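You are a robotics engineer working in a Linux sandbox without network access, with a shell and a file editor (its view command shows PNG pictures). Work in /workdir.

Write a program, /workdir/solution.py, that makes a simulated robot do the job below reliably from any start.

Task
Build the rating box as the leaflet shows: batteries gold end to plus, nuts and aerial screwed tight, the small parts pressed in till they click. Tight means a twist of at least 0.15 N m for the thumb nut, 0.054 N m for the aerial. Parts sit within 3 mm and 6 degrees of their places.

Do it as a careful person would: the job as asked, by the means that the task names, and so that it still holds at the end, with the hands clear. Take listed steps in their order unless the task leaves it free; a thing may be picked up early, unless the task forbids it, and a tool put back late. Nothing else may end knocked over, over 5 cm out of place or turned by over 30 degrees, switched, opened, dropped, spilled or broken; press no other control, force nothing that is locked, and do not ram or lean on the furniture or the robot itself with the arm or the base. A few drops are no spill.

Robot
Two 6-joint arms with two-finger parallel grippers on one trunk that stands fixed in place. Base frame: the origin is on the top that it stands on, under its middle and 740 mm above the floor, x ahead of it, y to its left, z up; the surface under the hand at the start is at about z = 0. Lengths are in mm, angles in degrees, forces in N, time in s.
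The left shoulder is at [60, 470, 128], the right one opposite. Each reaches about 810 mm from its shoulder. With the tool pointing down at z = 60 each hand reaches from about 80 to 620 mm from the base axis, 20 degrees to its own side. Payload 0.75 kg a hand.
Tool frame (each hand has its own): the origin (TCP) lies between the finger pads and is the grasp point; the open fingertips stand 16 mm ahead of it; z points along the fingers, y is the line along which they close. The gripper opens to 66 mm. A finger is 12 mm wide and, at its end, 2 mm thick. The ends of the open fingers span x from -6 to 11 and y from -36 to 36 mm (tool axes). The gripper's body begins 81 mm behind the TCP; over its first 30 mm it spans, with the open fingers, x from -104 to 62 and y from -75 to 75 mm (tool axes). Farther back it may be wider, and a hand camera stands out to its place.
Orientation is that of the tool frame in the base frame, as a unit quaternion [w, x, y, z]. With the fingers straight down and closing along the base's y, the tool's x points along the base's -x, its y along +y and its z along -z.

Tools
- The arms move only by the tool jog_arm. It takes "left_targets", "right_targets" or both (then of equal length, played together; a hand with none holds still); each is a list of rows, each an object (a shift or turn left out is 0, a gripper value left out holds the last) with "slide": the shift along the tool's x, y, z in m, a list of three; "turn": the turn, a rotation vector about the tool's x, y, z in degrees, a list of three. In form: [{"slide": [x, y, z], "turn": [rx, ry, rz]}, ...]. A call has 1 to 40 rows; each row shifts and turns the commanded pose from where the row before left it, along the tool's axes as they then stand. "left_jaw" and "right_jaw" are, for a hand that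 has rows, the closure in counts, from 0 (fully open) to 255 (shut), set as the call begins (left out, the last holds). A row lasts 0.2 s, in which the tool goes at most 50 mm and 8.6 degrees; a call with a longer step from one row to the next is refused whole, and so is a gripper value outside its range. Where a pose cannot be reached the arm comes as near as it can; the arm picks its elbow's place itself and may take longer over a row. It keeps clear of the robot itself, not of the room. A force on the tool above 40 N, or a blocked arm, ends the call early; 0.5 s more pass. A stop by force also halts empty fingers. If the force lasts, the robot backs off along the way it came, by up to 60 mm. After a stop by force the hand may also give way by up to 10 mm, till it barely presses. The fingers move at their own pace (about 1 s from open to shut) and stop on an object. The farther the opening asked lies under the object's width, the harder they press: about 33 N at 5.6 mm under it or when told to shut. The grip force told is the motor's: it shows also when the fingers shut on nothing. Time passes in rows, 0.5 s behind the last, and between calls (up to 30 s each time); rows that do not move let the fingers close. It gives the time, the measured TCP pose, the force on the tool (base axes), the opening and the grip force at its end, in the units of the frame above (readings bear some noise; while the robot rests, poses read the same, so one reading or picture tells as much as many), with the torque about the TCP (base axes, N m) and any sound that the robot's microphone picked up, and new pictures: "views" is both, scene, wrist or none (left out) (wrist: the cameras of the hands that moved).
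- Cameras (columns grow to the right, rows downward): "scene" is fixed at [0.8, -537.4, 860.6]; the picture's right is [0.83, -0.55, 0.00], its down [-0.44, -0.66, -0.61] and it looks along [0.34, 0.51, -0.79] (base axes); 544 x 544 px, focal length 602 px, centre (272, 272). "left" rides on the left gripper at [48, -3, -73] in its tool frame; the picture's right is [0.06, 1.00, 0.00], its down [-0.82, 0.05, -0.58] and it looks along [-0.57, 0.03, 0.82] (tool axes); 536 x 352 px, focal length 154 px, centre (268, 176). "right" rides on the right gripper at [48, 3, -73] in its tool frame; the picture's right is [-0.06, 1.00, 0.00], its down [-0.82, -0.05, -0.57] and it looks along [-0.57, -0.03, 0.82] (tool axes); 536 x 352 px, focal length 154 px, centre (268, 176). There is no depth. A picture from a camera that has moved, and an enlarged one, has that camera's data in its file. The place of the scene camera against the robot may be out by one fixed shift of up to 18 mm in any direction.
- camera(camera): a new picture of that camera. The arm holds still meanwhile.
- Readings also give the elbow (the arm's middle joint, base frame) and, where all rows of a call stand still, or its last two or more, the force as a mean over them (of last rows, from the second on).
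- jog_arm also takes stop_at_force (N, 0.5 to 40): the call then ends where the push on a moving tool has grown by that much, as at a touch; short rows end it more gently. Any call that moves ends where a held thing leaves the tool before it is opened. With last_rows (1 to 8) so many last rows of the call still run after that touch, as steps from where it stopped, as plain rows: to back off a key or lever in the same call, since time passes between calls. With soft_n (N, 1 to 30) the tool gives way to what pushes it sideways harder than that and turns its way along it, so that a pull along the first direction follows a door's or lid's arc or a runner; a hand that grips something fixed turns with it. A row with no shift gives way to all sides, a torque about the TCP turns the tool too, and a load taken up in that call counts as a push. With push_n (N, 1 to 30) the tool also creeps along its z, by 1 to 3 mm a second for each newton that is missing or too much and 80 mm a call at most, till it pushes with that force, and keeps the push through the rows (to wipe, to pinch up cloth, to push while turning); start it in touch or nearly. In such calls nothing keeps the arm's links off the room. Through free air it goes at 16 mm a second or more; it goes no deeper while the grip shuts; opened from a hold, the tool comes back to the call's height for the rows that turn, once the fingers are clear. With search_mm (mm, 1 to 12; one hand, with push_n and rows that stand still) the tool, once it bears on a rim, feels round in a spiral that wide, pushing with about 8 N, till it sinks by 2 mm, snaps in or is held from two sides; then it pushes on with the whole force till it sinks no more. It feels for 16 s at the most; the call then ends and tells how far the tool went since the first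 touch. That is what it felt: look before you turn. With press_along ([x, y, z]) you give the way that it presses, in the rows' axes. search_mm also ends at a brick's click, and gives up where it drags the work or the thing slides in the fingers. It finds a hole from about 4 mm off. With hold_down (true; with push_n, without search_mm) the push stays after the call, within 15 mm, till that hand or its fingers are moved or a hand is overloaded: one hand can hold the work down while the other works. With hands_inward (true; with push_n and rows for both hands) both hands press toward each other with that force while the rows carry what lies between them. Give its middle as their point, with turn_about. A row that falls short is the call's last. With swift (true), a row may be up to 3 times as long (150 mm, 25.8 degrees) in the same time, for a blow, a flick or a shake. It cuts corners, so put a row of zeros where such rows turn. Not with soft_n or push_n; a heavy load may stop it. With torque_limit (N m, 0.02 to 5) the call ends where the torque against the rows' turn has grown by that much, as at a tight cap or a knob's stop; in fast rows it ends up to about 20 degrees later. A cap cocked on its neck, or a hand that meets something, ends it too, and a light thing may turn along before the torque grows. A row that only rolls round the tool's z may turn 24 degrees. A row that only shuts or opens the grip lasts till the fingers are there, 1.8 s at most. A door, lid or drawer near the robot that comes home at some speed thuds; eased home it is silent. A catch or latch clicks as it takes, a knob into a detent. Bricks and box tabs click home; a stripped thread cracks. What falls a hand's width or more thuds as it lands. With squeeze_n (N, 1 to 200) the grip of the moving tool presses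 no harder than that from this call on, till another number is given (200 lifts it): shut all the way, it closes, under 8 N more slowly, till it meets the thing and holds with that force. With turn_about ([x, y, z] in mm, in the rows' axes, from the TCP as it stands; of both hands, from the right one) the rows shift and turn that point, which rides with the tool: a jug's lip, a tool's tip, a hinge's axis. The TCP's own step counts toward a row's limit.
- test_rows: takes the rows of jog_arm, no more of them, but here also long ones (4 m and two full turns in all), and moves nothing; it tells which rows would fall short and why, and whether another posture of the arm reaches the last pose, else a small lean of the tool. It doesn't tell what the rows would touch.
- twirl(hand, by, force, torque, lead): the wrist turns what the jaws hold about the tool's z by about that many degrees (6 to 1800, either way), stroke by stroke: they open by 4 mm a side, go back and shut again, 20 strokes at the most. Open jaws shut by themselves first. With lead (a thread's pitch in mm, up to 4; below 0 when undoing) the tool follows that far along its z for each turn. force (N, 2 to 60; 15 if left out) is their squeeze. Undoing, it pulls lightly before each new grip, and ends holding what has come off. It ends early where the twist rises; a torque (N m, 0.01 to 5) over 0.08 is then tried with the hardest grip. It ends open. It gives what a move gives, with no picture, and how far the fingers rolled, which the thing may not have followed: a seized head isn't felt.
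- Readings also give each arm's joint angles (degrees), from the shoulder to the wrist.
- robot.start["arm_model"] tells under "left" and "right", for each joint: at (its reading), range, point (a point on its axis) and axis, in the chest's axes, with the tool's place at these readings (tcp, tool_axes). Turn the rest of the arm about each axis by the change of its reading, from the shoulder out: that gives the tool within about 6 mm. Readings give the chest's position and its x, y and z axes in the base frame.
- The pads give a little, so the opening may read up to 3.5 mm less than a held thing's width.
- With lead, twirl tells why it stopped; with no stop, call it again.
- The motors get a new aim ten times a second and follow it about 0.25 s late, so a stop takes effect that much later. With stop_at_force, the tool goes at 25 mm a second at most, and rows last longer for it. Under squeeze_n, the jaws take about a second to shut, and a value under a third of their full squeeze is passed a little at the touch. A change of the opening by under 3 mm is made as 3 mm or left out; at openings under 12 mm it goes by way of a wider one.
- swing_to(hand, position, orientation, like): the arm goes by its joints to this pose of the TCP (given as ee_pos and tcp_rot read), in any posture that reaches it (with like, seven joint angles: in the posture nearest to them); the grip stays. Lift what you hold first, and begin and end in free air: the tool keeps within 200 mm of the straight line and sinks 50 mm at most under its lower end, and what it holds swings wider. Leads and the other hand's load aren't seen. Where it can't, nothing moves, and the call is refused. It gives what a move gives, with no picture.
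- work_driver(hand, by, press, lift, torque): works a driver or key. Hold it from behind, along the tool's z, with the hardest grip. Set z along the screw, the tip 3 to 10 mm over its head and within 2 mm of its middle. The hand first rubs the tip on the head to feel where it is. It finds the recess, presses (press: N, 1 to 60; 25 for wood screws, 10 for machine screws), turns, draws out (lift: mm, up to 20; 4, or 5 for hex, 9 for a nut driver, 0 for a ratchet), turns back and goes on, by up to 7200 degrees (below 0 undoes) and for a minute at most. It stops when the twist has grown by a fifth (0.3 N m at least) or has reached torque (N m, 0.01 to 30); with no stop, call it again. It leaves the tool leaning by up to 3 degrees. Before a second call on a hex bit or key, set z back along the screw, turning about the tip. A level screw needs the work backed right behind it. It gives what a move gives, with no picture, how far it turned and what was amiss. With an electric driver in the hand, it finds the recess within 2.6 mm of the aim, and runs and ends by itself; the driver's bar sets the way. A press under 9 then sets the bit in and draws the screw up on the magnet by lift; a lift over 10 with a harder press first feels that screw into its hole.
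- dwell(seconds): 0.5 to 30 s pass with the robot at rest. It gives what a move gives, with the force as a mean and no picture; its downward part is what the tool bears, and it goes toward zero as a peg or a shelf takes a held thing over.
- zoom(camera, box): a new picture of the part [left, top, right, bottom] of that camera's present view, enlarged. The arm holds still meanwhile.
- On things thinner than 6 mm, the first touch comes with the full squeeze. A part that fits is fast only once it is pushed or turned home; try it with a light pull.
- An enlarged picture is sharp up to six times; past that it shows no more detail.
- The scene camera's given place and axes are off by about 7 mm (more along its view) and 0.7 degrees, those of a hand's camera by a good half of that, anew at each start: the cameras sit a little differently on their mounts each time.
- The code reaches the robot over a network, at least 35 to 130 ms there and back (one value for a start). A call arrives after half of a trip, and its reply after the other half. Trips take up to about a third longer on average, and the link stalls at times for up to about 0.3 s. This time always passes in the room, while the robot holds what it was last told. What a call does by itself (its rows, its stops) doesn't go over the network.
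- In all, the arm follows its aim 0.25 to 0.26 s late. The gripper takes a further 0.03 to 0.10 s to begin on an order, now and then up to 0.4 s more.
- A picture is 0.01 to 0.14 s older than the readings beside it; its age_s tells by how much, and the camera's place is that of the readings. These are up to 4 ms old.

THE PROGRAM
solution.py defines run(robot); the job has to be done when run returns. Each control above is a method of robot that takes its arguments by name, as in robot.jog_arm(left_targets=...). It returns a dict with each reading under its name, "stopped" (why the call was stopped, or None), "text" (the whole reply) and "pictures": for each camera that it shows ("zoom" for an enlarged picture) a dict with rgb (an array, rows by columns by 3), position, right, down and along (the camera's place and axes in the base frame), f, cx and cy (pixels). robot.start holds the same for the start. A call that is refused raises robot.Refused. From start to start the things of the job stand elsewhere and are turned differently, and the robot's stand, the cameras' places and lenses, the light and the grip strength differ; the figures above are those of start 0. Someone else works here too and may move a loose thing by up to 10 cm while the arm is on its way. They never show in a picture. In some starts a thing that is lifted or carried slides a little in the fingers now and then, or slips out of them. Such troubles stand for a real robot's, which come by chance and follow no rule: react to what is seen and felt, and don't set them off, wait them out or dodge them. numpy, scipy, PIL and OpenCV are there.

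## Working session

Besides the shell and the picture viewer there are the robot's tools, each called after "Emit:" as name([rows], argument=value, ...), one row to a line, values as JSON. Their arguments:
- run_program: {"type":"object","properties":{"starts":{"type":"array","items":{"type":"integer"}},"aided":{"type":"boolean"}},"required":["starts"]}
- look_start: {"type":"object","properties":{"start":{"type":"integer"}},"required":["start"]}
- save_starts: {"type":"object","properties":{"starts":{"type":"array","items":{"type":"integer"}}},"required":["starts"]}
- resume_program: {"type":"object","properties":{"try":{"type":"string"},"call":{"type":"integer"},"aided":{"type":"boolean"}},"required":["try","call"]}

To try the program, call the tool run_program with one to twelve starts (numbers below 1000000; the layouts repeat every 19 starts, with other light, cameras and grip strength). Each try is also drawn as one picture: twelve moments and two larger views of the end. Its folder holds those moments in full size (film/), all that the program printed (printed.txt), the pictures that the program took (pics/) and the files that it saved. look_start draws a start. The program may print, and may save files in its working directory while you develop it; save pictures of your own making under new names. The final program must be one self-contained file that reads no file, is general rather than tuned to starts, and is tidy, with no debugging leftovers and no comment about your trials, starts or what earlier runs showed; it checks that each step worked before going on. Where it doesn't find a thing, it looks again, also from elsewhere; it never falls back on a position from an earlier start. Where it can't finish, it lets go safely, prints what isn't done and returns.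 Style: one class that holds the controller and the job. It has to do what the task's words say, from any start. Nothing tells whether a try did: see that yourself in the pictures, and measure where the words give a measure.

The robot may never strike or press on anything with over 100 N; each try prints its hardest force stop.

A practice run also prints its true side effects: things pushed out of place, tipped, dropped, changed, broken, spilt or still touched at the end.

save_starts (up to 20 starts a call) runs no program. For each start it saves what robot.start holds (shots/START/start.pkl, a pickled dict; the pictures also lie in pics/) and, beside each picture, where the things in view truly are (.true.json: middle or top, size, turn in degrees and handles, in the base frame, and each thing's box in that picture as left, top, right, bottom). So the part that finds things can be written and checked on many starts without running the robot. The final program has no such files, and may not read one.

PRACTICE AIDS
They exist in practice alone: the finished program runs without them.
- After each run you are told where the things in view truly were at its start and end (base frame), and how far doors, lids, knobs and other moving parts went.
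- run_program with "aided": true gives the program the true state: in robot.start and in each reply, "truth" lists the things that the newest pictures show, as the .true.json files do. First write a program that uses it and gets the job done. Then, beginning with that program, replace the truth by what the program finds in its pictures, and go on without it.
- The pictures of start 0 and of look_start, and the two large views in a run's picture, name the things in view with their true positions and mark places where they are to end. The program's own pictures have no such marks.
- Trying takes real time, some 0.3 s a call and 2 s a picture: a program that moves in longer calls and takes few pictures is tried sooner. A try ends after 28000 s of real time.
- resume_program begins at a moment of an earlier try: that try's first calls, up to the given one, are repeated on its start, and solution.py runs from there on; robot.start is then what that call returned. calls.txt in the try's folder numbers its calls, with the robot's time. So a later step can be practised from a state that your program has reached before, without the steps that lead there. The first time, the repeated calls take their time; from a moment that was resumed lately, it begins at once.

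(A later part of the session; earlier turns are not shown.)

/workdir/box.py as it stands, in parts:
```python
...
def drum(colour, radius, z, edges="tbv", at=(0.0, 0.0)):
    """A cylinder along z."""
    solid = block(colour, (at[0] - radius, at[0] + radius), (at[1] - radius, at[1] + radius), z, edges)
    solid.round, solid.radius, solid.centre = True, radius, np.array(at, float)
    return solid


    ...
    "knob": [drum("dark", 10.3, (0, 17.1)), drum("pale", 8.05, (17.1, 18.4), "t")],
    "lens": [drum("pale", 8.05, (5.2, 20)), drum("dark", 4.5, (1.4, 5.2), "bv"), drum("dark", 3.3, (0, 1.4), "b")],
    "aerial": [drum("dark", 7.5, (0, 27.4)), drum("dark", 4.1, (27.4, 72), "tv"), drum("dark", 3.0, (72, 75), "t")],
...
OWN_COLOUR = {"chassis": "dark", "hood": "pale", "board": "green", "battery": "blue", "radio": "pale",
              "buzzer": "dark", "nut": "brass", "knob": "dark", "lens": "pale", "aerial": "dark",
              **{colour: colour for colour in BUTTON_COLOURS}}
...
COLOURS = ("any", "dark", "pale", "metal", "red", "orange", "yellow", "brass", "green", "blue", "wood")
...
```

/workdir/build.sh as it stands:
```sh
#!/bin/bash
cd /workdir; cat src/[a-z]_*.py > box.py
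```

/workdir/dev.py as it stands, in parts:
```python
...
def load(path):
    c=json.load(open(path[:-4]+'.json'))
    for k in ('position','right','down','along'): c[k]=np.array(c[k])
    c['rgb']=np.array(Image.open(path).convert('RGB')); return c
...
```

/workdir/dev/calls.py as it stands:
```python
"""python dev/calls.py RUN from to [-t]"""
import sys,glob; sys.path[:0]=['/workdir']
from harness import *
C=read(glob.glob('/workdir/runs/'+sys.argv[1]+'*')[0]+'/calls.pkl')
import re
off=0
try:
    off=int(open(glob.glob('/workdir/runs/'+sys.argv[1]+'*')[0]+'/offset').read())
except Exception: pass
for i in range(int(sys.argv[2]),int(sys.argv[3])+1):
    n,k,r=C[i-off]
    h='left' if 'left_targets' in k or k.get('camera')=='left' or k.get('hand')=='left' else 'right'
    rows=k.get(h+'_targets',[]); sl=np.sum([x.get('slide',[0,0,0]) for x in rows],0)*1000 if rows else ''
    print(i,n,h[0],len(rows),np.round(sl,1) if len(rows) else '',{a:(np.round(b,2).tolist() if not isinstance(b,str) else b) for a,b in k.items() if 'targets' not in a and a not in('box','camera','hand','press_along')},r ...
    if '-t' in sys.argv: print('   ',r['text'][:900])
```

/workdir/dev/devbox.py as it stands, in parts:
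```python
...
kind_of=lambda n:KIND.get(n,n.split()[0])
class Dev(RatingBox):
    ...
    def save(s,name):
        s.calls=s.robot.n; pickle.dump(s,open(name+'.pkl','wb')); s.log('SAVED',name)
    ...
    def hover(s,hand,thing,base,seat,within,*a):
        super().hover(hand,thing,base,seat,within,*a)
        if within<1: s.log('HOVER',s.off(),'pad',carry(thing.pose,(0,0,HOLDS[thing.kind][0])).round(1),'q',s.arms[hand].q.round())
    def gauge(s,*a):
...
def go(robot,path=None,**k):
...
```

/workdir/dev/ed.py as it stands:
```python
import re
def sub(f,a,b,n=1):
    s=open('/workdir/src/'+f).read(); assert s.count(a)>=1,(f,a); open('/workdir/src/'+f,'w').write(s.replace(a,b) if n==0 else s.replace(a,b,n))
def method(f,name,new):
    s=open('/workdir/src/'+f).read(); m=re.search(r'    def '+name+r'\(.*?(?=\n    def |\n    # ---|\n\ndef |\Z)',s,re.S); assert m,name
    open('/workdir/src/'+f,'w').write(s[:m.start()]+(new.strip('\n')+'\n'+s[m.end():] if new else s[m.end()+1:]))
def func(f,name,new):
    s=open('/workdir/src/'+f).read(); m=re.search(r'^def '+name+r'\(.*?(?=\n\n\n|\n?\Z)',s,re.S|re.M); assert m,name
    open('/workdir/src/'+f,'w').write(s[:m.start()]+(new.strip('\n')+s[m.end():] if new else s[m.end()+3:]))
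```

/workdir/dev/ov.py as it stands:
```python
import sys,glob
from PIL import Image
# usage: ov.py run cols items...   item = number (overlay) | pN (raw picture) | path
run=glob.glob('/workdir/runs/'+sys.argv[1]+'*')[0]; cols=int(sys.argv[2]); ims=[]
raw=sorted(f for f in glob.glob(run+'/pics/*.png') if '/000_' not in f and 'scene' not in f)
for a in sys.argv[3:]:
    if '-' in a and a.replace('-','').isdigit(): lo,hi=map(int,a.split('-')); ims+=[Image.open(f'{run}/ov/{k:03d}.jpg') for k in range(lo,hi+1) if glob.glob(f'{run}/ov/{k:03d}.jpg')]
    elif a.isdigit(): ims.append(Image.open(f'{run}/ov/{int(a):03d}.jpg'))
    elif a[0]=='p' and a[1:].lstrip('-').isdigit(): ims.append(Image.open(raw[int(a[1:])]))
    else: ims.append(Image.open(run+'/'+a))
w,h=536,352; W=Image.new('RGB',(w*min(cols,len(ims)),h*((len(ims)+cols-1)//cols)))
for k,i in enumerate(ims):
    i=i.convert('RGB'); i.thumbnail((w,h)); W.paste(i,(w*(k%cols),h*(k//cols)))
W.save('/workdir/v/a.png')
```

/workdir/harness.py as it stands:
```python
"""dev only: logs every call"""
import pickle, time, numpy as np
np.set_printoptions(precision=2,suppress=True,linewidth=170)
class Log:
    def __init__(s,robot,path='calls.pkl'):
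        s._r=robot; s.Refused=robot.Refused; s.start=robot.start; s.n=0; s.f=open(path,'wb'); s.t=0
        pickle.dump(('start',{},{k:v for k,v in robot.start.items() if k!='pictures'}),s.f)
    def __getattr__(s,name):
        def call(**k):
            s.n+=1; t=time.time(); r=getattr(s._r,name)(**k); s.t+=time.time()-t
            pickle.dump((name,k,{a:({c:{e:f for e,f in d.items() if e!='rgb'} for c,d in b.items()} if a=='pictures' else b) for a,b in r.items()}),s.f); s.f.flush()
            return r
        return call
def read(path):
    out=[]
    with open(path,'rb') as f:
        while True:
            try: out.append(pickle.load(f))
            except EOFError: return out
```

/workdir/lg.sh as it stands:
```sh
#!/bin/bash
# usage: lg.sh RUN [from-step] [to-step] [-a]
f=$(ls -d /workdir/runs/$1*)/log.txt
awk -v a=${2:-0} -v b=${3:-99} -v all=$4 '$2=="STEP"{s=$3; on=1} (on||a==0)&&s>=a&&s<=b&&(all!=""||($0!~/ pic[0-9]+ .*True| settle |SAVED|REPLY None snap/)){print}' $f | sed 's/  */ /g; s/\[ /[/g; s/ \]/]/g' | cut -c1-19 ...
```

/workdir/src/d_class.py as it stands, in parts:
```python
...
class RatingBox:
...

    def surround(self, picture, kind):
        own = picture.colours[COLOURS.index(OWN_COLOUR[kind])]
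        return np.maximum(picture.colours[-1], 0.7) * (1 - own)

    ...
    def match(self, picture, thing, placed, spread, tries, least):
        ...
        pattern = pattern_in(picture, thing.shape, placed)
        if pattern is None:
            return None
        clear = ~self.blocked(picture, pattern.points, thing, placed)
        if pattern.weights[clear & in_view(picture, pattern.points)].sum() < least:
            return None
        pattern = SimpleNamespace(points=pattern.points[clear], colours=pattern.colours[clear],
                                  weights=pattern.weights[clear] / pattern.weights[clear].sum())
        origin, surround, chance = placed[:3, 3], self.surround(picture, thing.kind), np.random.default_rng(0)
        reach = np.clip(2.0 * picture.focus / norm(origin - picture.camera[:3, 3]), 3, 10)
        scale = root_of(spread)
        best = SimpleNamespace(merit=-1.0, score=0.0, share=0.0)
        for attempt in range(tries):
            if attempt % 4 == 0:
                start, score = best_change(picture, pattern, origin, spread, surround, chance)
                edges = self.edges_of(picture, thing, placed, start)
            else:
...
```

Emit:
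resume_program(try="042_start0", call=516, aided=true)

```text
start 0: the program ran to its end; ended at 2050 s after 235 calls; force stops 0; side effects: none; picture: runs/045_start0/film.png
truly, at the start (base frame, mm): rating box chassis middle [363.0, 20.0, 33.0], turned -83.0 degrees; circuit board middle [309.0, 278.0, 22.0], turned -78.0 degrees; rating box hood middle [491.0, 26.0, 28.0], turned -88.0 degrees; battery middle [385.0, 309.0, 15.0], turned -77.0 degrees; battery middle [434.0, 320.0, 15.0], turned -77.0 degrees; radio module middle [129.0, 310.0, 8.0], turned -27.0 degrees; buzzer middle [198.0, 73.0, 8.0], turned -68.0 degrees; thumb nut middle [132.0, 98.0, 9.0], turned 162.0 degrees; thumb nut middle [186.0, 240.0, 9.0], turned -13.0 degrees; red push button middle [260.0, -108.0, 12.0], turned -95.0 degrees; orange push button middle [515.0, -377.0, 12.0], turned 170.0 degrees; yellow push button middle [415.0, -296.0, 12.0], turned 139.0 degrees; green push button middle [222.0, -285.0, 12.0], turned 146.0 degrees; blue push button middle [436.0, -383.0, 12.0], turned 160.0 degrees; volume knob middle [228.0, -176.0, 9.0], turned -62.0 degrees; lamp lens middle [249.0, 43.0, 10.0], turned -14.0 degrees
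truly, at the end (base frame, mm): rating box chassis middle [362.0, 14.0, 33.0], turned -83.0 degrees; rating box hood middle [361.0, 14.0, 37.0], turned -83.0 degrees; thumb nut middle [381.0, -137.0, 62.0], turned -138.0 degrees; thumb nut middle [343.0, 165.0, 62.0], turned -13.0 degrees; red push button middle [356.0, 87.0, 54.0], turned -94.0 degrees; orange push button middle [360.0, 53.0, 54.0], turned -155.0 degrees; yellow push button middle [365.0, 18.0, 54.0], turned -173.0 degrees; green push button middle [369.0, -17.0, 54.0], turned 94.0 degrees; blue push button middle [374.0, -51.0, 54.0], turned -137.0 degrees; volume knob middle [351.0, 126.0, 62.0], turned -114.0 degrees; lamp lens middle [378.0, -83.0, 58.0], turned 122.0 degrees; aerial middle [143.0, -105.0, 42.0], turned -147.0 degrees; board rest middle [309.0, 278.0, 9.0], turned -78.0 degrees; module holder middle [255.0, 150.0, 6.0], turned -90.0 degrees; cell cradle middle [409.0, 314.0, 5.0], turned -77.0 degrees; aerial holder middle [128.0, -82.0, 6.0], turned -57.0 degrees
lens: the lens did not stay in its place
lens: the lens is nowhere to be seen
lens: the lens is nowhere to be seen
lens: the lens is nowhere to be seen
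```

```bash
cd /workdir && ./lg.sh 045_start0 14 15 -a | sed -n 14,62p
```

```text
536 pic125 lens True score 0.74 share 0.88 moved [-0.9 0. -0.9 -1.5 -0.1 1.9]
537 settle 1 [-1.1 0.9 -1.1] [-0. -0.1 0.4]
541 held [3.4 -1.6 2.1]
542 pic126 lens True score 0.68 share 0.84 moved [0.2 0. -0.7 -0.4 -0. 0.5]
544 settle 2 [0.1 -0.3 -0.1] [-0.2 -0.1 -0.1]
544 held [2.6 -1.5 2.1]
545 pic127 lens True score 0.58 share 0.86 moved [0.1 0.1 0.4 0.1 -0.1 0.1]
550 settle 5 [-0.2 -0.5 1.2] [0.1 0.1 -0.1]
551 held [0.8 -0. 27.9]
551 CLASP lens open 14.1 pad [0.8 -0. 15.4]
551 RECEIVED right [0.8 -0. 27.9]
555 PLAN lens right cost 0.9 final True from [269. -202. 233.] to [387. -82. 48.] pitch 1 0s
557 pic128 lens True score 0.40 share 0.75 moved [0. 2.1 0.5 12.6 0.8 -0.2]
557 pic128 hood True score 0.95 share 0.96 moved [-1.6 -0.5 -0.2 -0.1 0.3 -0.1]
558 settle 1 [-1.3 1.6 1.2] [-0.1 -0.1 -0.1]
559 pic129 lens True score 0.40 share 0.74 moved [0.1 -0. -0.1 0.1 0. -0.]
559 pic129 hood True score 0.97 share 0.97 moved [-0.5 -0.3 -0.1 -0.1 -0. 0.]
561 settle 2 [0.1 0.4 -0.] [0.2 -0.2 -0.3]
561 HOVER off [-0.5 0.3 8.7] lean 0.2 pad [1.4 -0.1 15.8] q [54. 42. 55. -10. 94. -43.]
562 PUSH 5 off [0.2 -0. 4.2] lean 0.2 F [-1.5 -1.6 4.2] open 14.1 
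563 pic130 lens True score 0.36 share 0.63 moved [0. 0.1 -0.3 -0.2 0. 0.]
563 pic130 hood True score 0.97 share 1.00 moved [-0.3 0. 0.2 0.1 -0.1 0.]
563 GAUGE [0.1 0.4 3.8] pic 130
564 PUSH 8 search off [1.1 0.1 1.5] lean 0.8 F [-4.3 -8.3 8.7] open 14.1 since the first touch: [0.3, -0.4, -2.5]
565 pic131 lens True score 0.28 share 0.70 moved [0. -0.4 0.6 0.8 0. -0.]
565 pic131 hood True score 0.95 share 1.00 moved [-0.1 -0. 0. 0.1 -0.1 -0.]
565 GAUGE [1.4 0.3 2.2] pic 131
566 PUSH 10 off [0.8 0.2 1.5] lean 0.8 F [-3.1 -5.5 12.1] open 14.1 
567 PUSH 15 off [1.2 -0.1 1.5] lean 1.5 F [-2.5 -5.8 15.2] open 14.1 
568 REPLY None snap 
568 PUSH 20 off [1.5 -0.3 0.5] lean 2.0 F [-4.6 -7.5 21.7] open 14.1 click
571 LETGO z 48.5 rose [-0.2 5. 39.9]
572 pic132 hood True score 0.94 share 0.97 moved [0.2 0.3 0.1 0. -0.1 -0.]
572 pic132 lens False score 0.00 share 0.00 moved [0. -0. -0. -0. -0. -0.]
572 pic132 lens False score 0.56 share 0.97 moved [0. -0. -0. -0. -0. -0.]
572 SETBACK RuntimeError: the lens did not stay in its place ['secure', 'inspect']
575 pic133 hood True score 0.85 share 0.93 moved [-1.1 0.8 0. 0.1 0.2 -0.1]
579 pic135 hood True score 0.75 share 0.95 moved [1.8 0.2 -0.1 0.1 -0.1 -0.2]
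582 pic136 hood True score 0.89 share 0.85 moved [-2.1 -0.1 -0.6 -0. 0.3 -0.]
584 pic137 hood True score 0.88 share 0.96 moved [-0.2 1.5 -1.2 0.1 0.1 0.1]
599 pic143 hood True score 0.69 share 0.86 moved [0.9 -1.9 -2.2 -0.2 -0.1 0.]
605 pic146 hood True score 0.77 share 0.88 moved [0.6 0.5 0.7 0.1 -0.1 0.1]
610 pic148 hood True score 0.89 share 0.97 moved [-0.7 -0.2 -0.1 -0. 0.1 -0.1]
612 pic149 hood True score 0.88 share 0.99 moved [0.7 -0.1 0.5 -0. -0.1 -0.]
618 pic151 hood True score 0.83 share 0.99 moved [-0.8 0.6 -0.4 0.1 0.1 0.]
628 SETBACK RuntimeError: the lens is nowhere to be seen ['find']
631 pic157 hood True score 0.84 share 0.93 moved [-1.2 0.5 -0.1 0.1 0.1 0.]
635 pic159 hood True score 0.73 share 0.96 moved [1.4 0.2 0. 0.1 -0.1 -0.2]
635 pic157 lens True score 0.73 share 0.53 moved [13.3 0.5 4.8 0.2 -0.8 0.1]
```

```bash
cd /workdir && python dev/ov.py 045_start0 3 127-132
```

```text
(no output)
```

View /workdir/v/a.png

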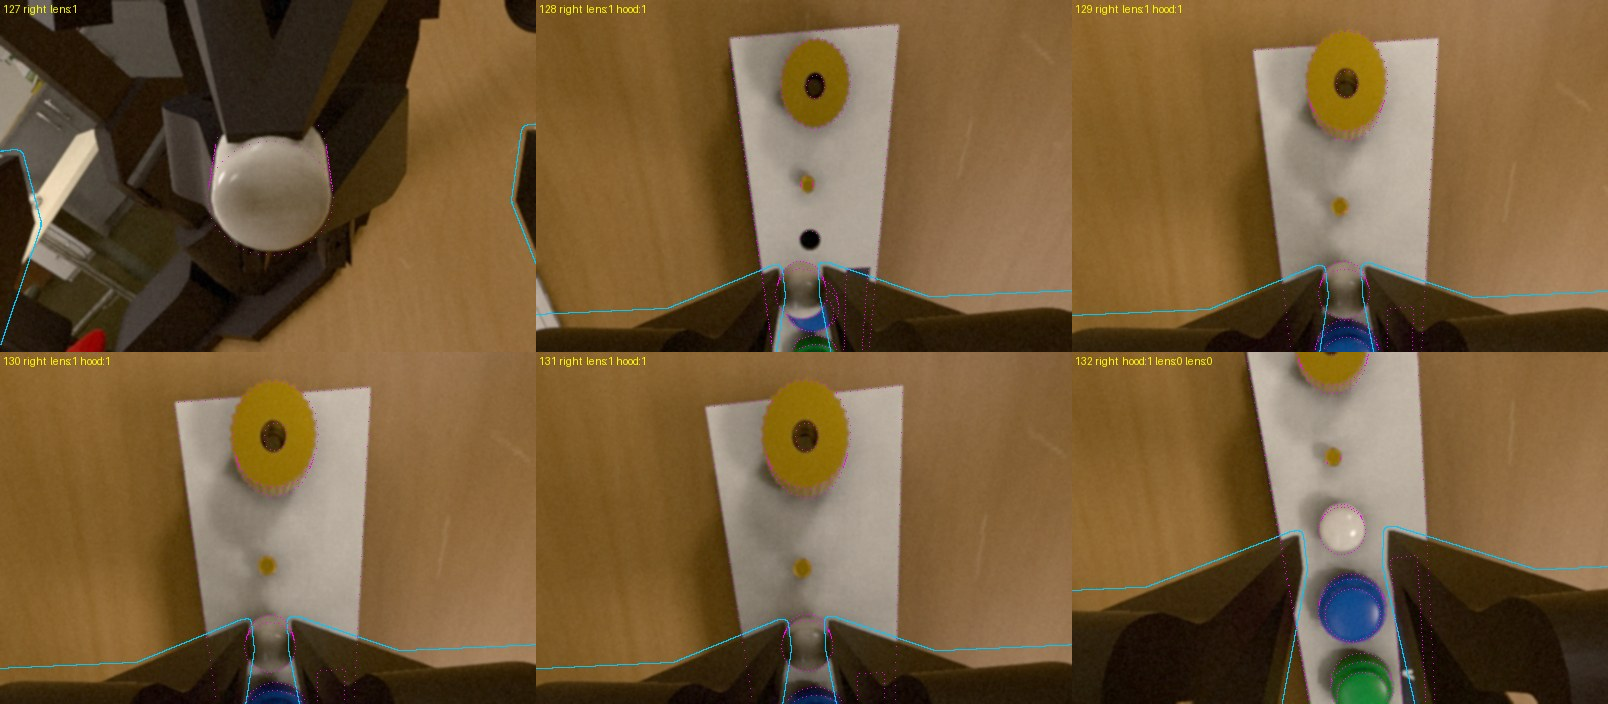

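```bash
cd /workdir && ls runs/045_start0/pics | head -30; python - <<'E'
from PIL import Image
import glob
fs=sorted(f for f in glob.glob('runs/045_start0/pics/*.png') if '/000_' not in f and 'scene' not in f)
W=Image.new('RGB',(1600,800))
for k,(i,box) in enumerate([(0,None),(1,None),(2,(190,100,350,260)),(6,(190,100,350,260)),(7,(215,240,325,350)),(8,(215,240,325,350)),(11,(215,120,325,230)),(5,(190,100,350,260))]):
    im=Image.open(fs[i]).convert('RGB')
    im=im.crop(box or (168,76,368,276)).resize((400,400),Image.BICUBIC).point(lambda v:int(255*(v/255)**.7))
    W.paste(im,(400*(k%4),400*(k//4)))
W.save('v/a.png')
E
```

```text
576_scene.json
576_scene.png
579_zoom.json
579_zoom.png
582_zoom.json
582_zoom.png
593_zoom.json
593_zoom.png
594_zoom.json
594_zoom.png
596_zoom.json
596_zoom.png
602_zoom.json
602_zoom.png
605_zoom.json
605_zoom.png
618_zoom.json
618_zoom.png
620_zoom.json
620_zoom.png
624_zoom.json
624_zoom.png
626_zoom.json
626_zoom.png
633_zoom.json
633_zoom.png
636_zoom.json
636_zoom.png
638_zoom.json
638_zoom.png
```

View /workdir/v/a.png

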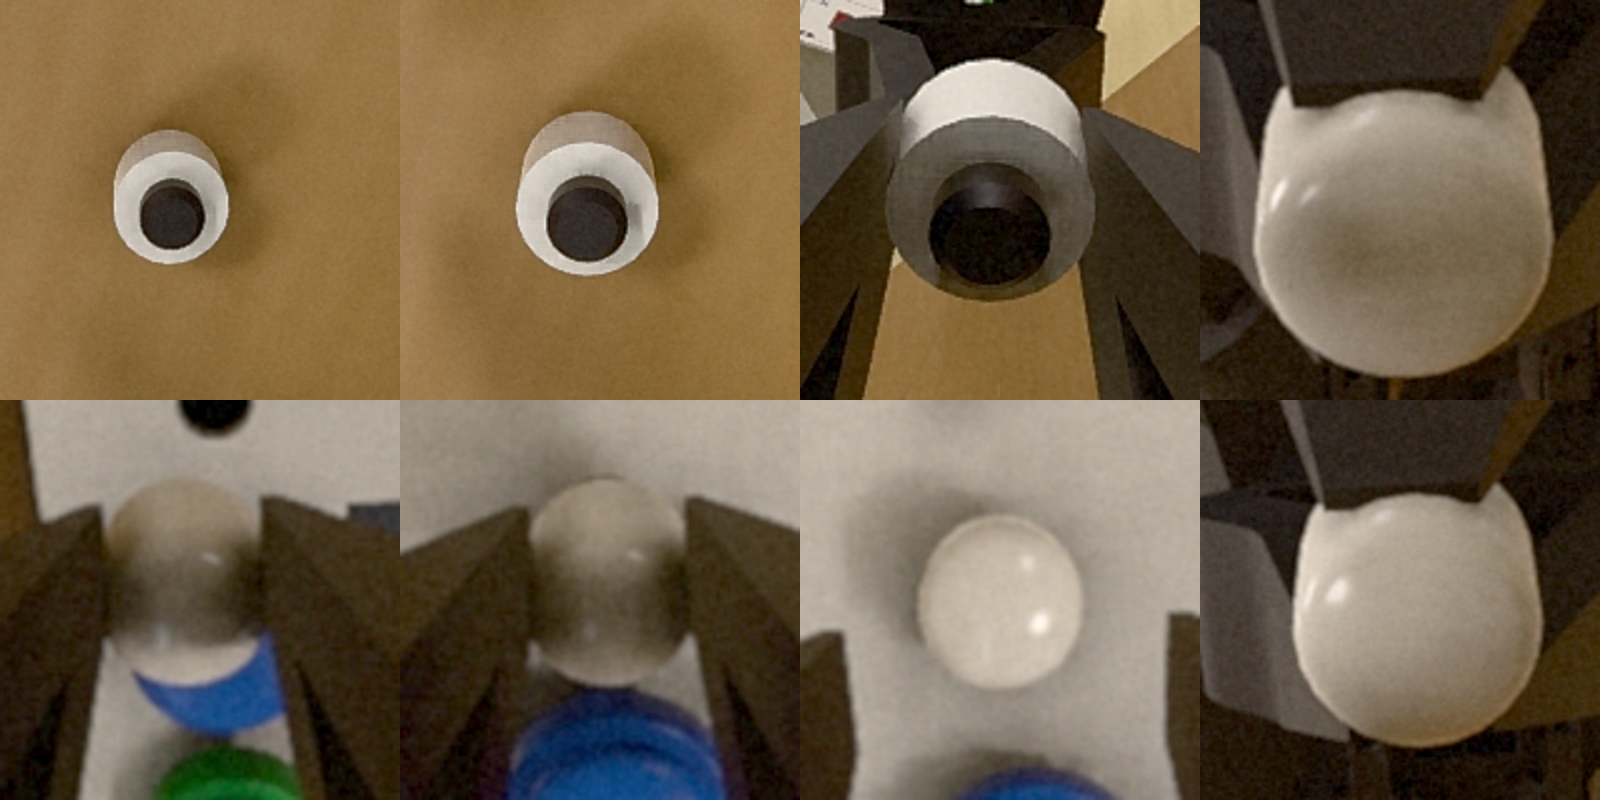

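```bash
cd /workdir && python - <<'E'
from PIL import Image
import glob,json,numpy as np
fs=sorted(f for f in glob.glob('runs/045_start0/pics/*.png') if '/000_' not in f and 'scene' not in f)
def slope(j,v):
    r=np.array([-.574,.819])+(v-j['cy'])/j['f']*np.array([-.819,-.574]); return r[0]/r[1]
j=json.load(open(fs[2][:-3]+'json')); print({k:j[k] for k in j if k in('f','cx','cy','focal_length','centre')} or j)
E
grep -h -A12 '"lamp lens"' shots/0/*scene*.true.json shots/0/pics/*scene*.true.json 2>/dev/null | tr -d ' \n' | head -c 600
```

```text
{'f': 461.7, 'cx': 271.0, 'cy': 240.7}
{"time_s":0.0,"things":[{"name":"ratingboxchassis","centre":[363.0,20.0,33.0],"size":[344.0,72.0,65.0],"yaw":-83.0,"tilt":0,"foot_top_z":[0.0,65.0],"box":[196,195,352,328]},{"name":"circuitboard","centre":[309.0,278.0,22.0],"size":[104.0,42.0,8.0],"yaw":-78.0,"tilt":0,"foot_top_z":[18.0,26.0],"box":[149,168,199,205]},{"name":"ratingboxhood","centre":[491.0,26.0,28.0],"size":[334.0,56.0,55.0],"yaw":-88.0,"tilt":0,"foot_top_z":[0.0,55.0],"box":[262,166,400,302]},{"name":"battery","centre":[385.0,309.0,15.0],"size":[50.0,14.0,14.0],"yaw":-77.0,"tilt":10,"foot_top_z":[7.0,23.0],"box":[190,155,211,
```

```bash
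cd /workdir && python - <<'E'
import glob,json,numpy as np
t=json.load(open(glob.glob('shots/0/**/*scene*.true.json',recursive=True)[0]))
print([x for x in t['things'] if x['name'] in('lamp lens','aerial')])
fs=sorted(f for f in glob.glob('runs/045_start0/pics/*.png') if '/000_' not in f and 'scene' not in f)
def slope(j,v):
    r=np.array([-.574,.819])+(v-j['cy'])/j['f']*np.array([-.819,-.574]); return r[0]/r[1]
def depth(j,w): return 16.1*j['f']/w
j=json.load(open(fs[2][:-3]+'json'))
a3,a1,a2=[slope(j,100+v/2.5) for v in (59,117,301)]
z0=16.1/(a1-a2); x1=a1*z0; print('giver: rim z from cam',z0,'near x',x1,'apparent cylinder length',x1/a3-z0, 'angle',np.degrees(np.arctan(a3)))
for i,(rows,ox,oy,s) in {7:((478-400,689-400),215,240,400/110),8:((476-400,685-400),215,240,400/110)}.items():
    j=json.load(open(fs[i][:-3]+'json')); print(i,[round(slope(j,oy+v/s),4) for v in rows], j['f'])
for i,rows in {0:(129,151,264),1:(111,142,275)}.items():
    j=json.load(open(fs[i][:-3]+'json')); a3,a1,a2=[slope(j,76+v/2) for v in rows]; z0=16.1/(a1-a2); x1=a1*z0; print(i,z0,x1/a3-z0,np.degrees(np.arctan(a3)))
E
```

```text
[{'name': 'lamp lens', 'centre': [249.0, 43.0, 10.0], 'size': [16.0, 16.0, 20.0], 'yaw': -14.0, 'tilt': 180, 'foot_top_z': [0.0, 20.0], 'box': [203, 278, 212, 289]}]
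giver: rim z from cam 79.76725489549273 near x -34.73166831984578 apparent cylinder length 11.697391105481671 angle -20.793161491725176
7 [np.float64(-0.3824), np.float64(-0.6136)] 305.2
8 [np.float64(-0.3786), np.float64(-0.6077)] 303.5
0 119.8572752940245 10.807976934210899 -14.853751456852848
1 97.08951670385551 10.439317674271408 -17.874840942489524
```

```bash
cd /workdir && python - <<'E'
import sys; sys.path[:0]=['dev']
from ed import *
sub('b_shapes.py','''"lens": [drum("pale", 8.05, (5.2, 20)), drum("dark", 4.5, (1.4, 5.2), "bv"), drum("dark", 3.3, (0, 1.4), "b")],''',
'''"lens": [drum("pale", 8.05, (5.2, 16.2)), drum("pale", 5.5, (16.2, 20), ""),
             drum("dark", 4.5, (1.4, 5.2), "bv"), drum("dark", 3.3, (0, 1.4), "b")],''')
method('d_class.py','surround','''
    def surround(self, picture, thing):
        """How well each pixel would do as the ground round a thing."""
        own = picture.colours[COLOURS.index(OWN_COLOUR[thing.kind])]
        blends_in = thing.parent is self.hood and OWN_COLOUR[thing.kind] == OWN_COLOUR["hood"]
        return np.maximum(picture.colours[-1], 0.7) * (1 - own * (not blends_in))
''')
sub('d_class.py','self.surround(picture, thing.kind)','self.surround(picture, thing)',0)
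s=open('dev/devbox.py').read()
s=s.replace("""'q',s.arms[hand].q.round())""","""'q',s.arms[hand].q.round(),'truetilt',[t['tilt'] for t in s.truth if kind_of(t['name'])==thing.kind])""")
open('dev/devbox.py','w').write(s)
E
./build.sh; grep -n "surround" box.py | head -20; cat > solution.py <<'E'
import sys; sys.path[:0]=['/workdir/dev']
from devbox import *
def run(robot):
    go(robot,'042_start0/done13',patience=1,keep=True)
E
```

```text
640:def likeness(picture, pattern, points, surround):
643:    fits = np.where(pattern.colours < 0, surround[rows, columns], picture.colours[pattern.colours, rows, columns])
652:def likeness_after(picture, pattern, origin, changes, surround):
654:    return likeness(picture, pattern, (pattern.points - origin) @ turns.transpose(0, 2, 1) + origin + changes[:, None, :3], surround)
657:def best_change(picture, pattern, origin, spread, surround, chance):
663:        scores = likeness_after(picture, pattern, origin, draws @ scale.T, surround)
722:def table_guesses(picture, kind, rest, allowed, surround):
740:    scores = np.array([likeness(picture, pattern, cells[:, None] + points, surround) for points in turned])
994:    def surround(self, picture, thing):
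1023:        origin, surround, chance = placed[:3, 3], self.surround(picture, thing), np.random.default_rng(0)
1029:                start, score = best_change(picture, pattern, origin, spread, surround, chance)
1038:            fit.score = 0.5 + (likeness(picture, pattern, points, surround) - 0.5) / max(fit.seen, 0.3)
1077:            for guess, deviations in table_guesses(picture, thing.kind, rest, allowed, self.surround(picture, thing)):
```

Emit:
resume_program(try="042_start0", call=516, aided=true)

```text
start 0: the program ran to its end; ended at 1863 s after 135 calls; force stops 0; side effects: none; picture: runs/046_start0/film.png
truly, at the start (base frame, mm): rating box chassis middle [363.0, 20.0, 33.0], turned -83.0 degrees; circuit board middle [309.0, 278.0, 22.0], turned -78.0 degrees; rating box hood middle [491.0, 26.0, 28.0], turned -88.0 degrees; battery middle [385.0, 309.0, 15.0], turned -77.0 degrees; battery middle [434.0, 320.0, 15.0], turned -77.0 degrees; radio module middle [129.0, 310.0, 8.0], turned -27.0 degrees; buzzer middle [198.0, 73.0, 8.0], turned -68.0 degrees; thumb nut middle [132.0, 98.0, 9.0], turned 162.0 degrees; thumb nut middle [186.0, 240.0, 9.0], turned -13.0 degrees; red push button middle [260.0, -108.0, 12.0], turned -95.0 degrees; orange push button middle [515.0, -377.0, 12.0], turned 170.0 degrees; yellow push button middle [415.0, -296.0, 12.0], turned 139.0 degrees; green push button middle [222.0, -285.0, 12.0], turned 146.0 degrees; blue push button middle [436.0, -383.0, 12.0], turned 160.0 degrees; volume knob middle [228.0, -176.0, 9.0], turned -62.0 degrees; lamp lens middle [249.0, 43.0, 10.0], turned -14.0 degrees
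truly, at the end (base frame, mm): rating box chassis middle [362.0, 14.0, 33.0], turned -83.0 degrees; rating box hood middle [361.0, 13.0, 37.0], turned -83.0 degrees; thumb nut middle [381.0, -137.0, 62.0], turned -138.0 degrees; thumb nut middle [343.0, 165.0, 62.0], turned -13.0 degrees; red push button middle [356.0, 87.0, 54.0], turned -94.0 degrees; orange push button middle [360.0, 53.0, 54.0], turned -155.0 degrees; yellow push button middle [365.0, 18.0, 54.0], turned -173.0 degrees; green push button middle [369.0, -17.0, 54.0], turned 94.0 degrees; blue push button middle [374.0, -51.0, 54.0], turned -137.0 degrees; volume knob middle [351.0, 126.0, 62.0], turned -114.0 degrees; lamp lens middle [393.0, -82.0, 61.0], turned -174.0 degrees; aerial middle [143.0, -105.0, 42.0], turned -147.0 degrees; board rest middle [309.0, 278.0, 9.0], turned -78.0 degrees; module holder middle [255.0, 150.0, 6.0], turned -90.0 degrees; cell cradle middle [409.0, 314.0, 5.0], turned -77.0 degrees; aerial holder middle [128.0, -82.0, 6.0], turned -57.0 degrees
lens: the lens did not stay in its place
lens: the lens is nowhere to be seen
```

```bash
cd /workdir && ./lg.sh 046_start0 14 15 -a | sed -n 8,62p | grep -v "hood True"; python dev/ov.py 046_start0 3 127-135
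```

```text
536 pic123 lens True score 0.78 share 0.85 moved [0.5 0.4 -0.5 0. 0. 0.1]
536 RECEIVE held [2.7 0. 1.9] grip z 27.5
536 held [2.7 0. 1.9]
537 pic124 lens True score 0.79 share 0.92 moved [-0.2 0. 0.5 0. -0. 0.6]
538 settle 1 [-2.3 0.7 -0.2] [0.2 -0.2 0.6]
538 held [2.9 -0.4 1.9]
539 pic125 lens True score 0.78 share 0.91 moved [-0. 0. 0. -0.4 -0. 0.6]
540 settle 1 [0.7 0. -0.4] [-0.1 -0. -0.3]
544 held [2.8 -0.7 -0.4]
545 pic126 lens True score 0.69 share 0.93 moved [-0.7 -0. -1. -0.2 -0. 0.4]
549 settle 4 [-0.2 0. 1.1] [-0.1 0.3 0.1]
549 held [2.5 0.4 -0.4]
550 pic127 lens True score 0.57 share 0.91 moved [-0.3 -0. 0.1 -0.2 -0. 0.4]
551 settle 1 [-0.3 -0.6 -0.6] [0.2 -0.1 -0.1]
552 held [3.4 0. 28.1]
552 CLASP lens open 13.8 pad [3.4 0. 15.6]
552 RECEIVED right [3.4 0. 28.1]
556 PLAN lens right cost 0.9 final True from [267. -201. 234.] to [387. -82. 48.] pitch 1 0s
558 pic128 lens True score 0.55 share 0.81 moved [-0.1 1. 0.1 16.6 2.3 0.2]
560 settle 2 [-0.6 0.8 -0.2] [0.1 0.2 0.2]
561 pic129 lens True score 0.50 share 0.78 moved [0. -0. 0. 0.7 -0. -0.4]
563 settle 2 [0.5 0.2 1.1] [-0. -0.1 0.]
563 HOVER off [-0.1 0.6 9.8] lean 0.1 pad [6.2 -0. 16.3] q [56. 46. 48. -14. 100. -42.] truetilt [18]
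564 PUSH 5 off [0.3 0.4 2.9] lean 0.2 F [-0.5 -0.3 4.1] open 14.1 
565 pic130 lens True score 0.50 share 0.86 moved [0. 0.1 0.1 0.4 -0.1 -0.2]
565 GAUGE [0.1 0.7 2.9] pic 130
566 PUSH 8 search off [1.2 0.3 2.7] lean 0.4 F [-8.2 -1.2 10.2] open 14.1 since the first touch: [0.3, -1.4, -0.2]
567 pic131 lens True score 0.48 share 0.85 moved [-0. -0.1 -0.8 0.4 -0. 0.1]
567 GAUGE [1.4 0.6 1.6] pic 131
568 PUSH 10 off [1.1 0.6 2.7] lean 0.4 F [-9.8 -2. 10.9] open 14.1 
569 PUSH 15 off [1.1 0.3 2.6] lean 1.1 F [-7.8 -0.3 16.4] open 14.1 
570 PUSH 20 off [-0.2 0. 0.8] lean 1.8 F [-9.9 -3.3 20.7] open 14.4 
571 pic132 lens True score 0.49 share 0.74 moved [0. -0.2 0. 0.4 -0. -0.2]
571 GAUGE [0.1 0.3 0.6] pic 132
574 LETGO z 48.9 rose [35.4 -25.9 35.4]
575 INSPECT off [0. 0. 0.] lean 0.0 pic 133
581 settle 5 [0. 0.1 0.9] [-0.1 -0. 0.3]
582 PUSH 8 off [0. 0. 0.] lean 0.0 F [-0.4 0.5 13.2] open 0.0 
583 PUSH 20 off [0. 0. 0.] lean 0.0 F [-1.7 -1.4 20.4] open 0.0 
588 pic134 lens False score 0.71 share 0.35 moved [0. -0. 0. -0. -0. 0.]
588 pic134 lens False score 0.89 share 0.19 moved [0. -0. 0. -0. -0. 0.]
588 SETBACK RuntimeError: the lens did not stay in its place ['secure', 'inspect']
595 pic137 lens False score 0.00 share 0.00 moved [-0. -0. -0. 0. 0. -0.]
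597 EXAMINE pic 138 [(0.71, 0)]
```

View /workdir/v/a.png

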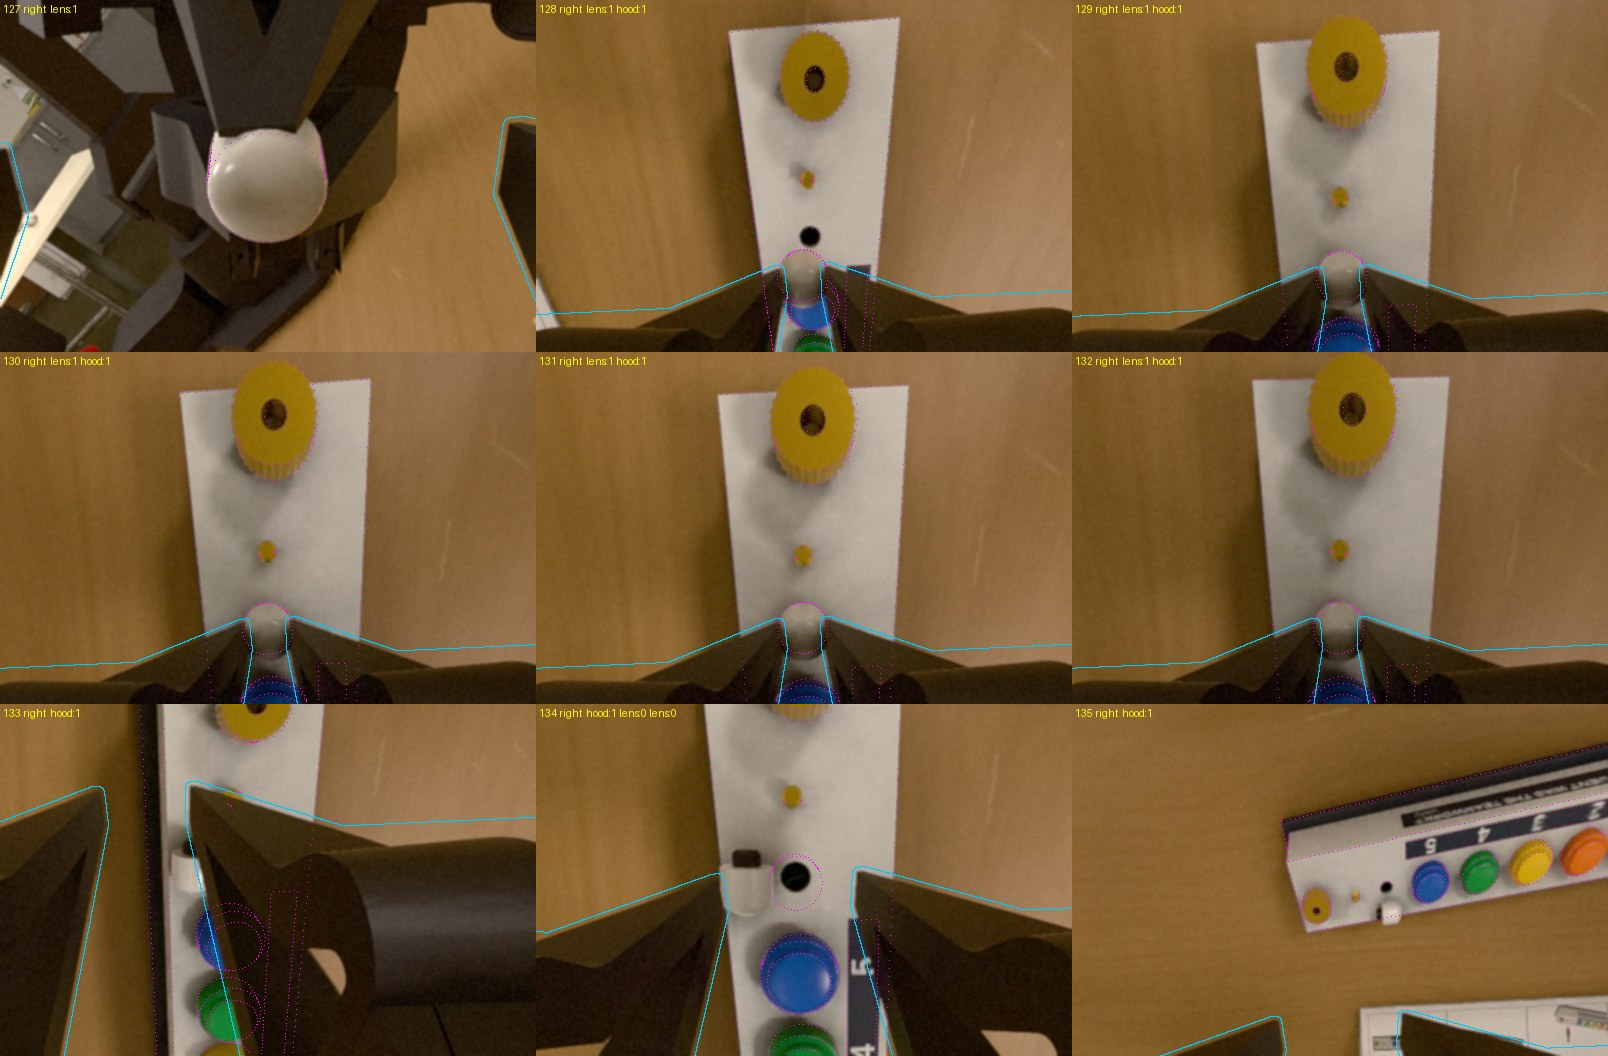

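```bash
cd /workdir && python dev/calls.py 046_start0 563 575 | cut -c1-420
```

```text
563 jog_arm r 14 [ 0.3 -0.9 -0.7] {} 1682.5 [380.8, -74.4, 84.6] [-0.4, 0.6, 0.9] 14.1  
564 jog_arm r 8 [0 0 0] {'push_n': 5} 1684.7 [380.8, -74.8, 77.7] [-0.5, -0.3, 4.1] 14.1  
565 zoom r 0  {} None None None None  
566 jog_arm r 2 [0 0 0] {'push_n': 8, 'search_mm': 2.5} 1702.4 [380.9, -75.9, 77.5] [-8.2, -1.2, 10.2] 14.1  
567 zoom r 0  {} None None None None  
568 jog_arm r 8 [0 0 0] {'push_n': 10} 1705.0 [381.1, -75.8, 77.5] [-9.8, -2.0, 10.9] 14.1  
569 jog_arm r 10 [-0.5  2.2  4. ] {'push_n': 15} 1707.6 [381.1, -75.9, 77.4] [-7.8, -0.3, 16.4] 14.1  
570 jog_arm r 10 [-1.1  0.8  3.3] {'push_n': 20} 1710.2 [380.9, -74.9, 75.6] [-9.9, -3.3, 20.7] 14.4  
571 zoom r 0  {} None None None None  
572 jog_arm r 4 [  7.1  -3.7 -25. ] {} 1712.1 [392.2, -84.1, 77.9] [-2.6, -1.6, -0.5] 14.4  
573 jog_arm r 2 [0 0 0] {'right_jaw': 164} 1713.3 [398.7, -87.8, 77.3] [-1.9, -3.0, 0.0] 23.4  
574 jog_arm r 7 [ 26.8 -15.8 -32.8] {} 1715.3 [415.9, -100.3, 111.0] [-2.3, -3.1, -1.6] 23.4  
575 zoom r 0  {} None None None None  
```

```bash
cd /workdir && cat dev/replay.py; cat dev/harness.py | head -40; grep -l soft_n runs/*/calls.txt | head; sed -n '566,570p' /dev/null; grep -n "search_mm" runs/046_start0/calls.txt | tail -2 | cut -c1-400
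```

```text
import sys; sys.path[:0]=['/workdir/dev']
from devbox import *
import harness, glob, json
class Replay:
    """plays a recorded whole run back; stops where the record ends"""
    class Refused(Exception): pass
    def __init__(s,run,skip=0):
        run=glob.glob('/workdir/runs/'+run+'*')[0]; s.L=harness.read(run+'/calls.pkl'); s.n=0; s.k=0
        s.pics=[p for p in sorted(glob.glob(run+'/pics/*.png')) if '/000_' not in p]
        s.start=dict(s.L[0][2]); s.start['pictures']={}
        for c in ('left','right'):
            f=f'{run}/pics/000_{c}'
            if os.path.exists(f+'.png'):
                d=json.load(open(f+'.json')); d['rgb']=np.array(Image.open(f+'.png').convert('RGB')); s.start['pictures'][c]=d
        while s.n<skip: s.next()
    def next(s):
        s.n+=1; name,k,r=s.L[s.n]
        for c,d in r.get('pictures',{}).items(): d['rgb']=np.array(Image.open(s.pics[s.k]).convert('RGB')); s.k+=1
        return r
    def __getattr__(s,name):
        def call(**k):
            if s.n+1>=len(s.L) or s.L[s.n+1][0]!=name: raise SystemError(f'replay parts at {s.n}: {name}')
            return s.next()
        return call
def moves(run):
    L=harness.read(glob.glob('/workdir/runs/'+run+'*')[0]+'/calls.pkl'); seen={}
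    for n,(name,k,r) in enumerate(L):
        for t in r.get('truth',[]):
            if t['name'] in('battery','thumb nut'): continue
            o=seen.get(t['name'])
            if o and t['centre'][2]<30 and o[1]['centre'][2]<30 and (norm(np.subtract(t['centre'],o[1]['centre']))>5 or abs(t['tilt']-o[1]['tilt'])>8): print(t['name'],'calls',o[0],n,o[1]['centre'],o[1]['yaw'],o[1]['tilt'],'->',t['centre'],t['yaw'],t['tilt'])
            seen[t['name']]=n,tcat: dev/harness.py: No such file or directory
```

```bash
cd /workdir && ls . dev; cat harness.py; cat dev/calls.py
```

```text
.:
__pycache__
ba.pkl
ba.py
box.py
build.sh
c1.pkl
c2.pkl
dev
dev.py
fit0.py
geo0.py
harness.py
kd.pkl
kin.py
lg.sh
lib0.py
mont.py
pics
runs
shots
solution.py
src
src_bak5
start0
t1.py
t2.py
t3.py
t4.py
t5.py
t6.py
v

dev:
__pycache__
bench.py
calls.py
cm.py
data.py
devbox.py
dims.py
ed.py
fing.pkl
fing.py
fing2.pkl
fing2.py
ho.py
lf.py
ov.py
pl.py
replay.py
stiff.py
sv.py
sv2.py
sv3.pkl
sv3.py
t.py
"""dev only: logs every call"""
import pickle, time, numpy as np
np.set_printoptions(precision=2,suppress=True,linewidth=170)
class Log:
    def __init__(s,robot,path='calls.pkl'):
        s._r=robot; s.Refused=robot.Refused; s.start=robot.start; s.n=0; s.f=open(path,'wb'); s.t=0
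        pickle.dump(('start',{},{k:v for k,v in robot.start.items() if k!='pictures'}),s.f)
    def __getattr__(s,name):
        def call(**k):
            s.n+=1; t=time.time(); r=getattr(s._r,name)(**k); s.t+=time.time()-t
            pickle.dump((name,k,{a:({c:{e:f for e,f in d.items() if e!='rgb'} for c,d in b.items()} if a=='pictures' else b) for a,b in r.items()}),s.f); s.f.flush()
            return r
        return call
def read(path):
    out=[]
    with open(path,'rb') as f:
        while True:
            try: out.append(pickle.load(f))
            except EOFError: return out
"""python dev/calls.py RUN from to [-t]"""
import sys,glob; sys.path[:0]=['/workdir']
from harness import *
C=read(glob.glob('/workdir/runs/'+sys.argv[1]+'*')[0]+'/calls.pkl')
import re
off=0
try:
    off=int(open(glob.glob('/workdir/runs/'+sys.argv[1]+'*')[0]+'/offset').read())
except Exception: pass
for i in range(int(sys.argv[2]),int(sys.argv[3])+1):
    n,k,r=C[i-off]
    h='left' if 'left_targets' in k or k.get('camera')=='left' or k.get('hand')=='left' else 'right'
    rows=k.get(h+'_targets',[]); sl=np.sum([x.get('slide',[0,0,0]) for x in rows],0)*1000 if rows else ''
    print(i,n,h[0],len(rows),np.round(sl,1) if len(rows) else '',{a:(np.round(b,2).tolist() if not isinstance(b,str) else b) for a,b in k.items() if 'targets' not in a and a not in('box','camera','hand','press_along')},r.get('time_s'),r.get(h+'_ee_pos'),r.get(h+'_wrist_force'),r.get(h+'_opening'),r.get('heard') or '',r['stopped'] or '')
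    if '-t' in sys.argv: print('   ',r['text'][:900])
```

```bash
cd /workdir && cat dev/stiff.py
```

```text
import sys,glob; sys.path[:0]=['/workdir']
from harness import *
from box import *
D=[]
for f in glob.glob('runs/04[12]*/calls.pkl'):
    C=read(f); last=None; pushed=None
    for i,(n,k,r) in enumerate(C):
        if 'left_ee_pos' not in r: continue
        h='left' if 'left_targets' in k else 'right'
        g=lambda r:(read_joints(h,r),np.array(r[h+'_wrist_force']),np.array(r[h+'_wrist_torque']))
        if 'push_n' in k: pushed=(k['push_n'],r) if not r['stopped'] else None
        elif n=='jog_arm' and pushed:
            M=np.eye(4)
            for x in k[h+'_targets']: M=M@pose(*(1000*np.array(x.get('slide',[0,0,0]))),*x.get('turn',[0,0,0]))
            if norm(M[:3,3])>5:
                D.append((h,M,g(pushed[1]),g(r),pushed[0],f[5:16],i)); pushed=None
        else: pushed=None
X=[];Y=[];S=[]
for h,M,a,b,P,f,i in sorted(D,key=lambda d:d[4]):
    T=tool_at(h,a[0]); cmd=T[:3,:3]@M[:3,3]; act=(tool_at(h,b[0])-T)[:3,3]
    E=joint_effects(h,a[0]); 
    a1=joints_at(h,T@M,a[0]); y=a1-b[0]
    up=np.sign(joints_at(h,shifted(T,z=10),a[0])-a[0])
    x=np.degrees(E[:3]).T@np.array([0,0,P])/1000
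    print(f,i,P,a[1],b[1],'cmd-act',(cmd-act).round(1),'joint',y.round(2),'tau',x.round(1))
```

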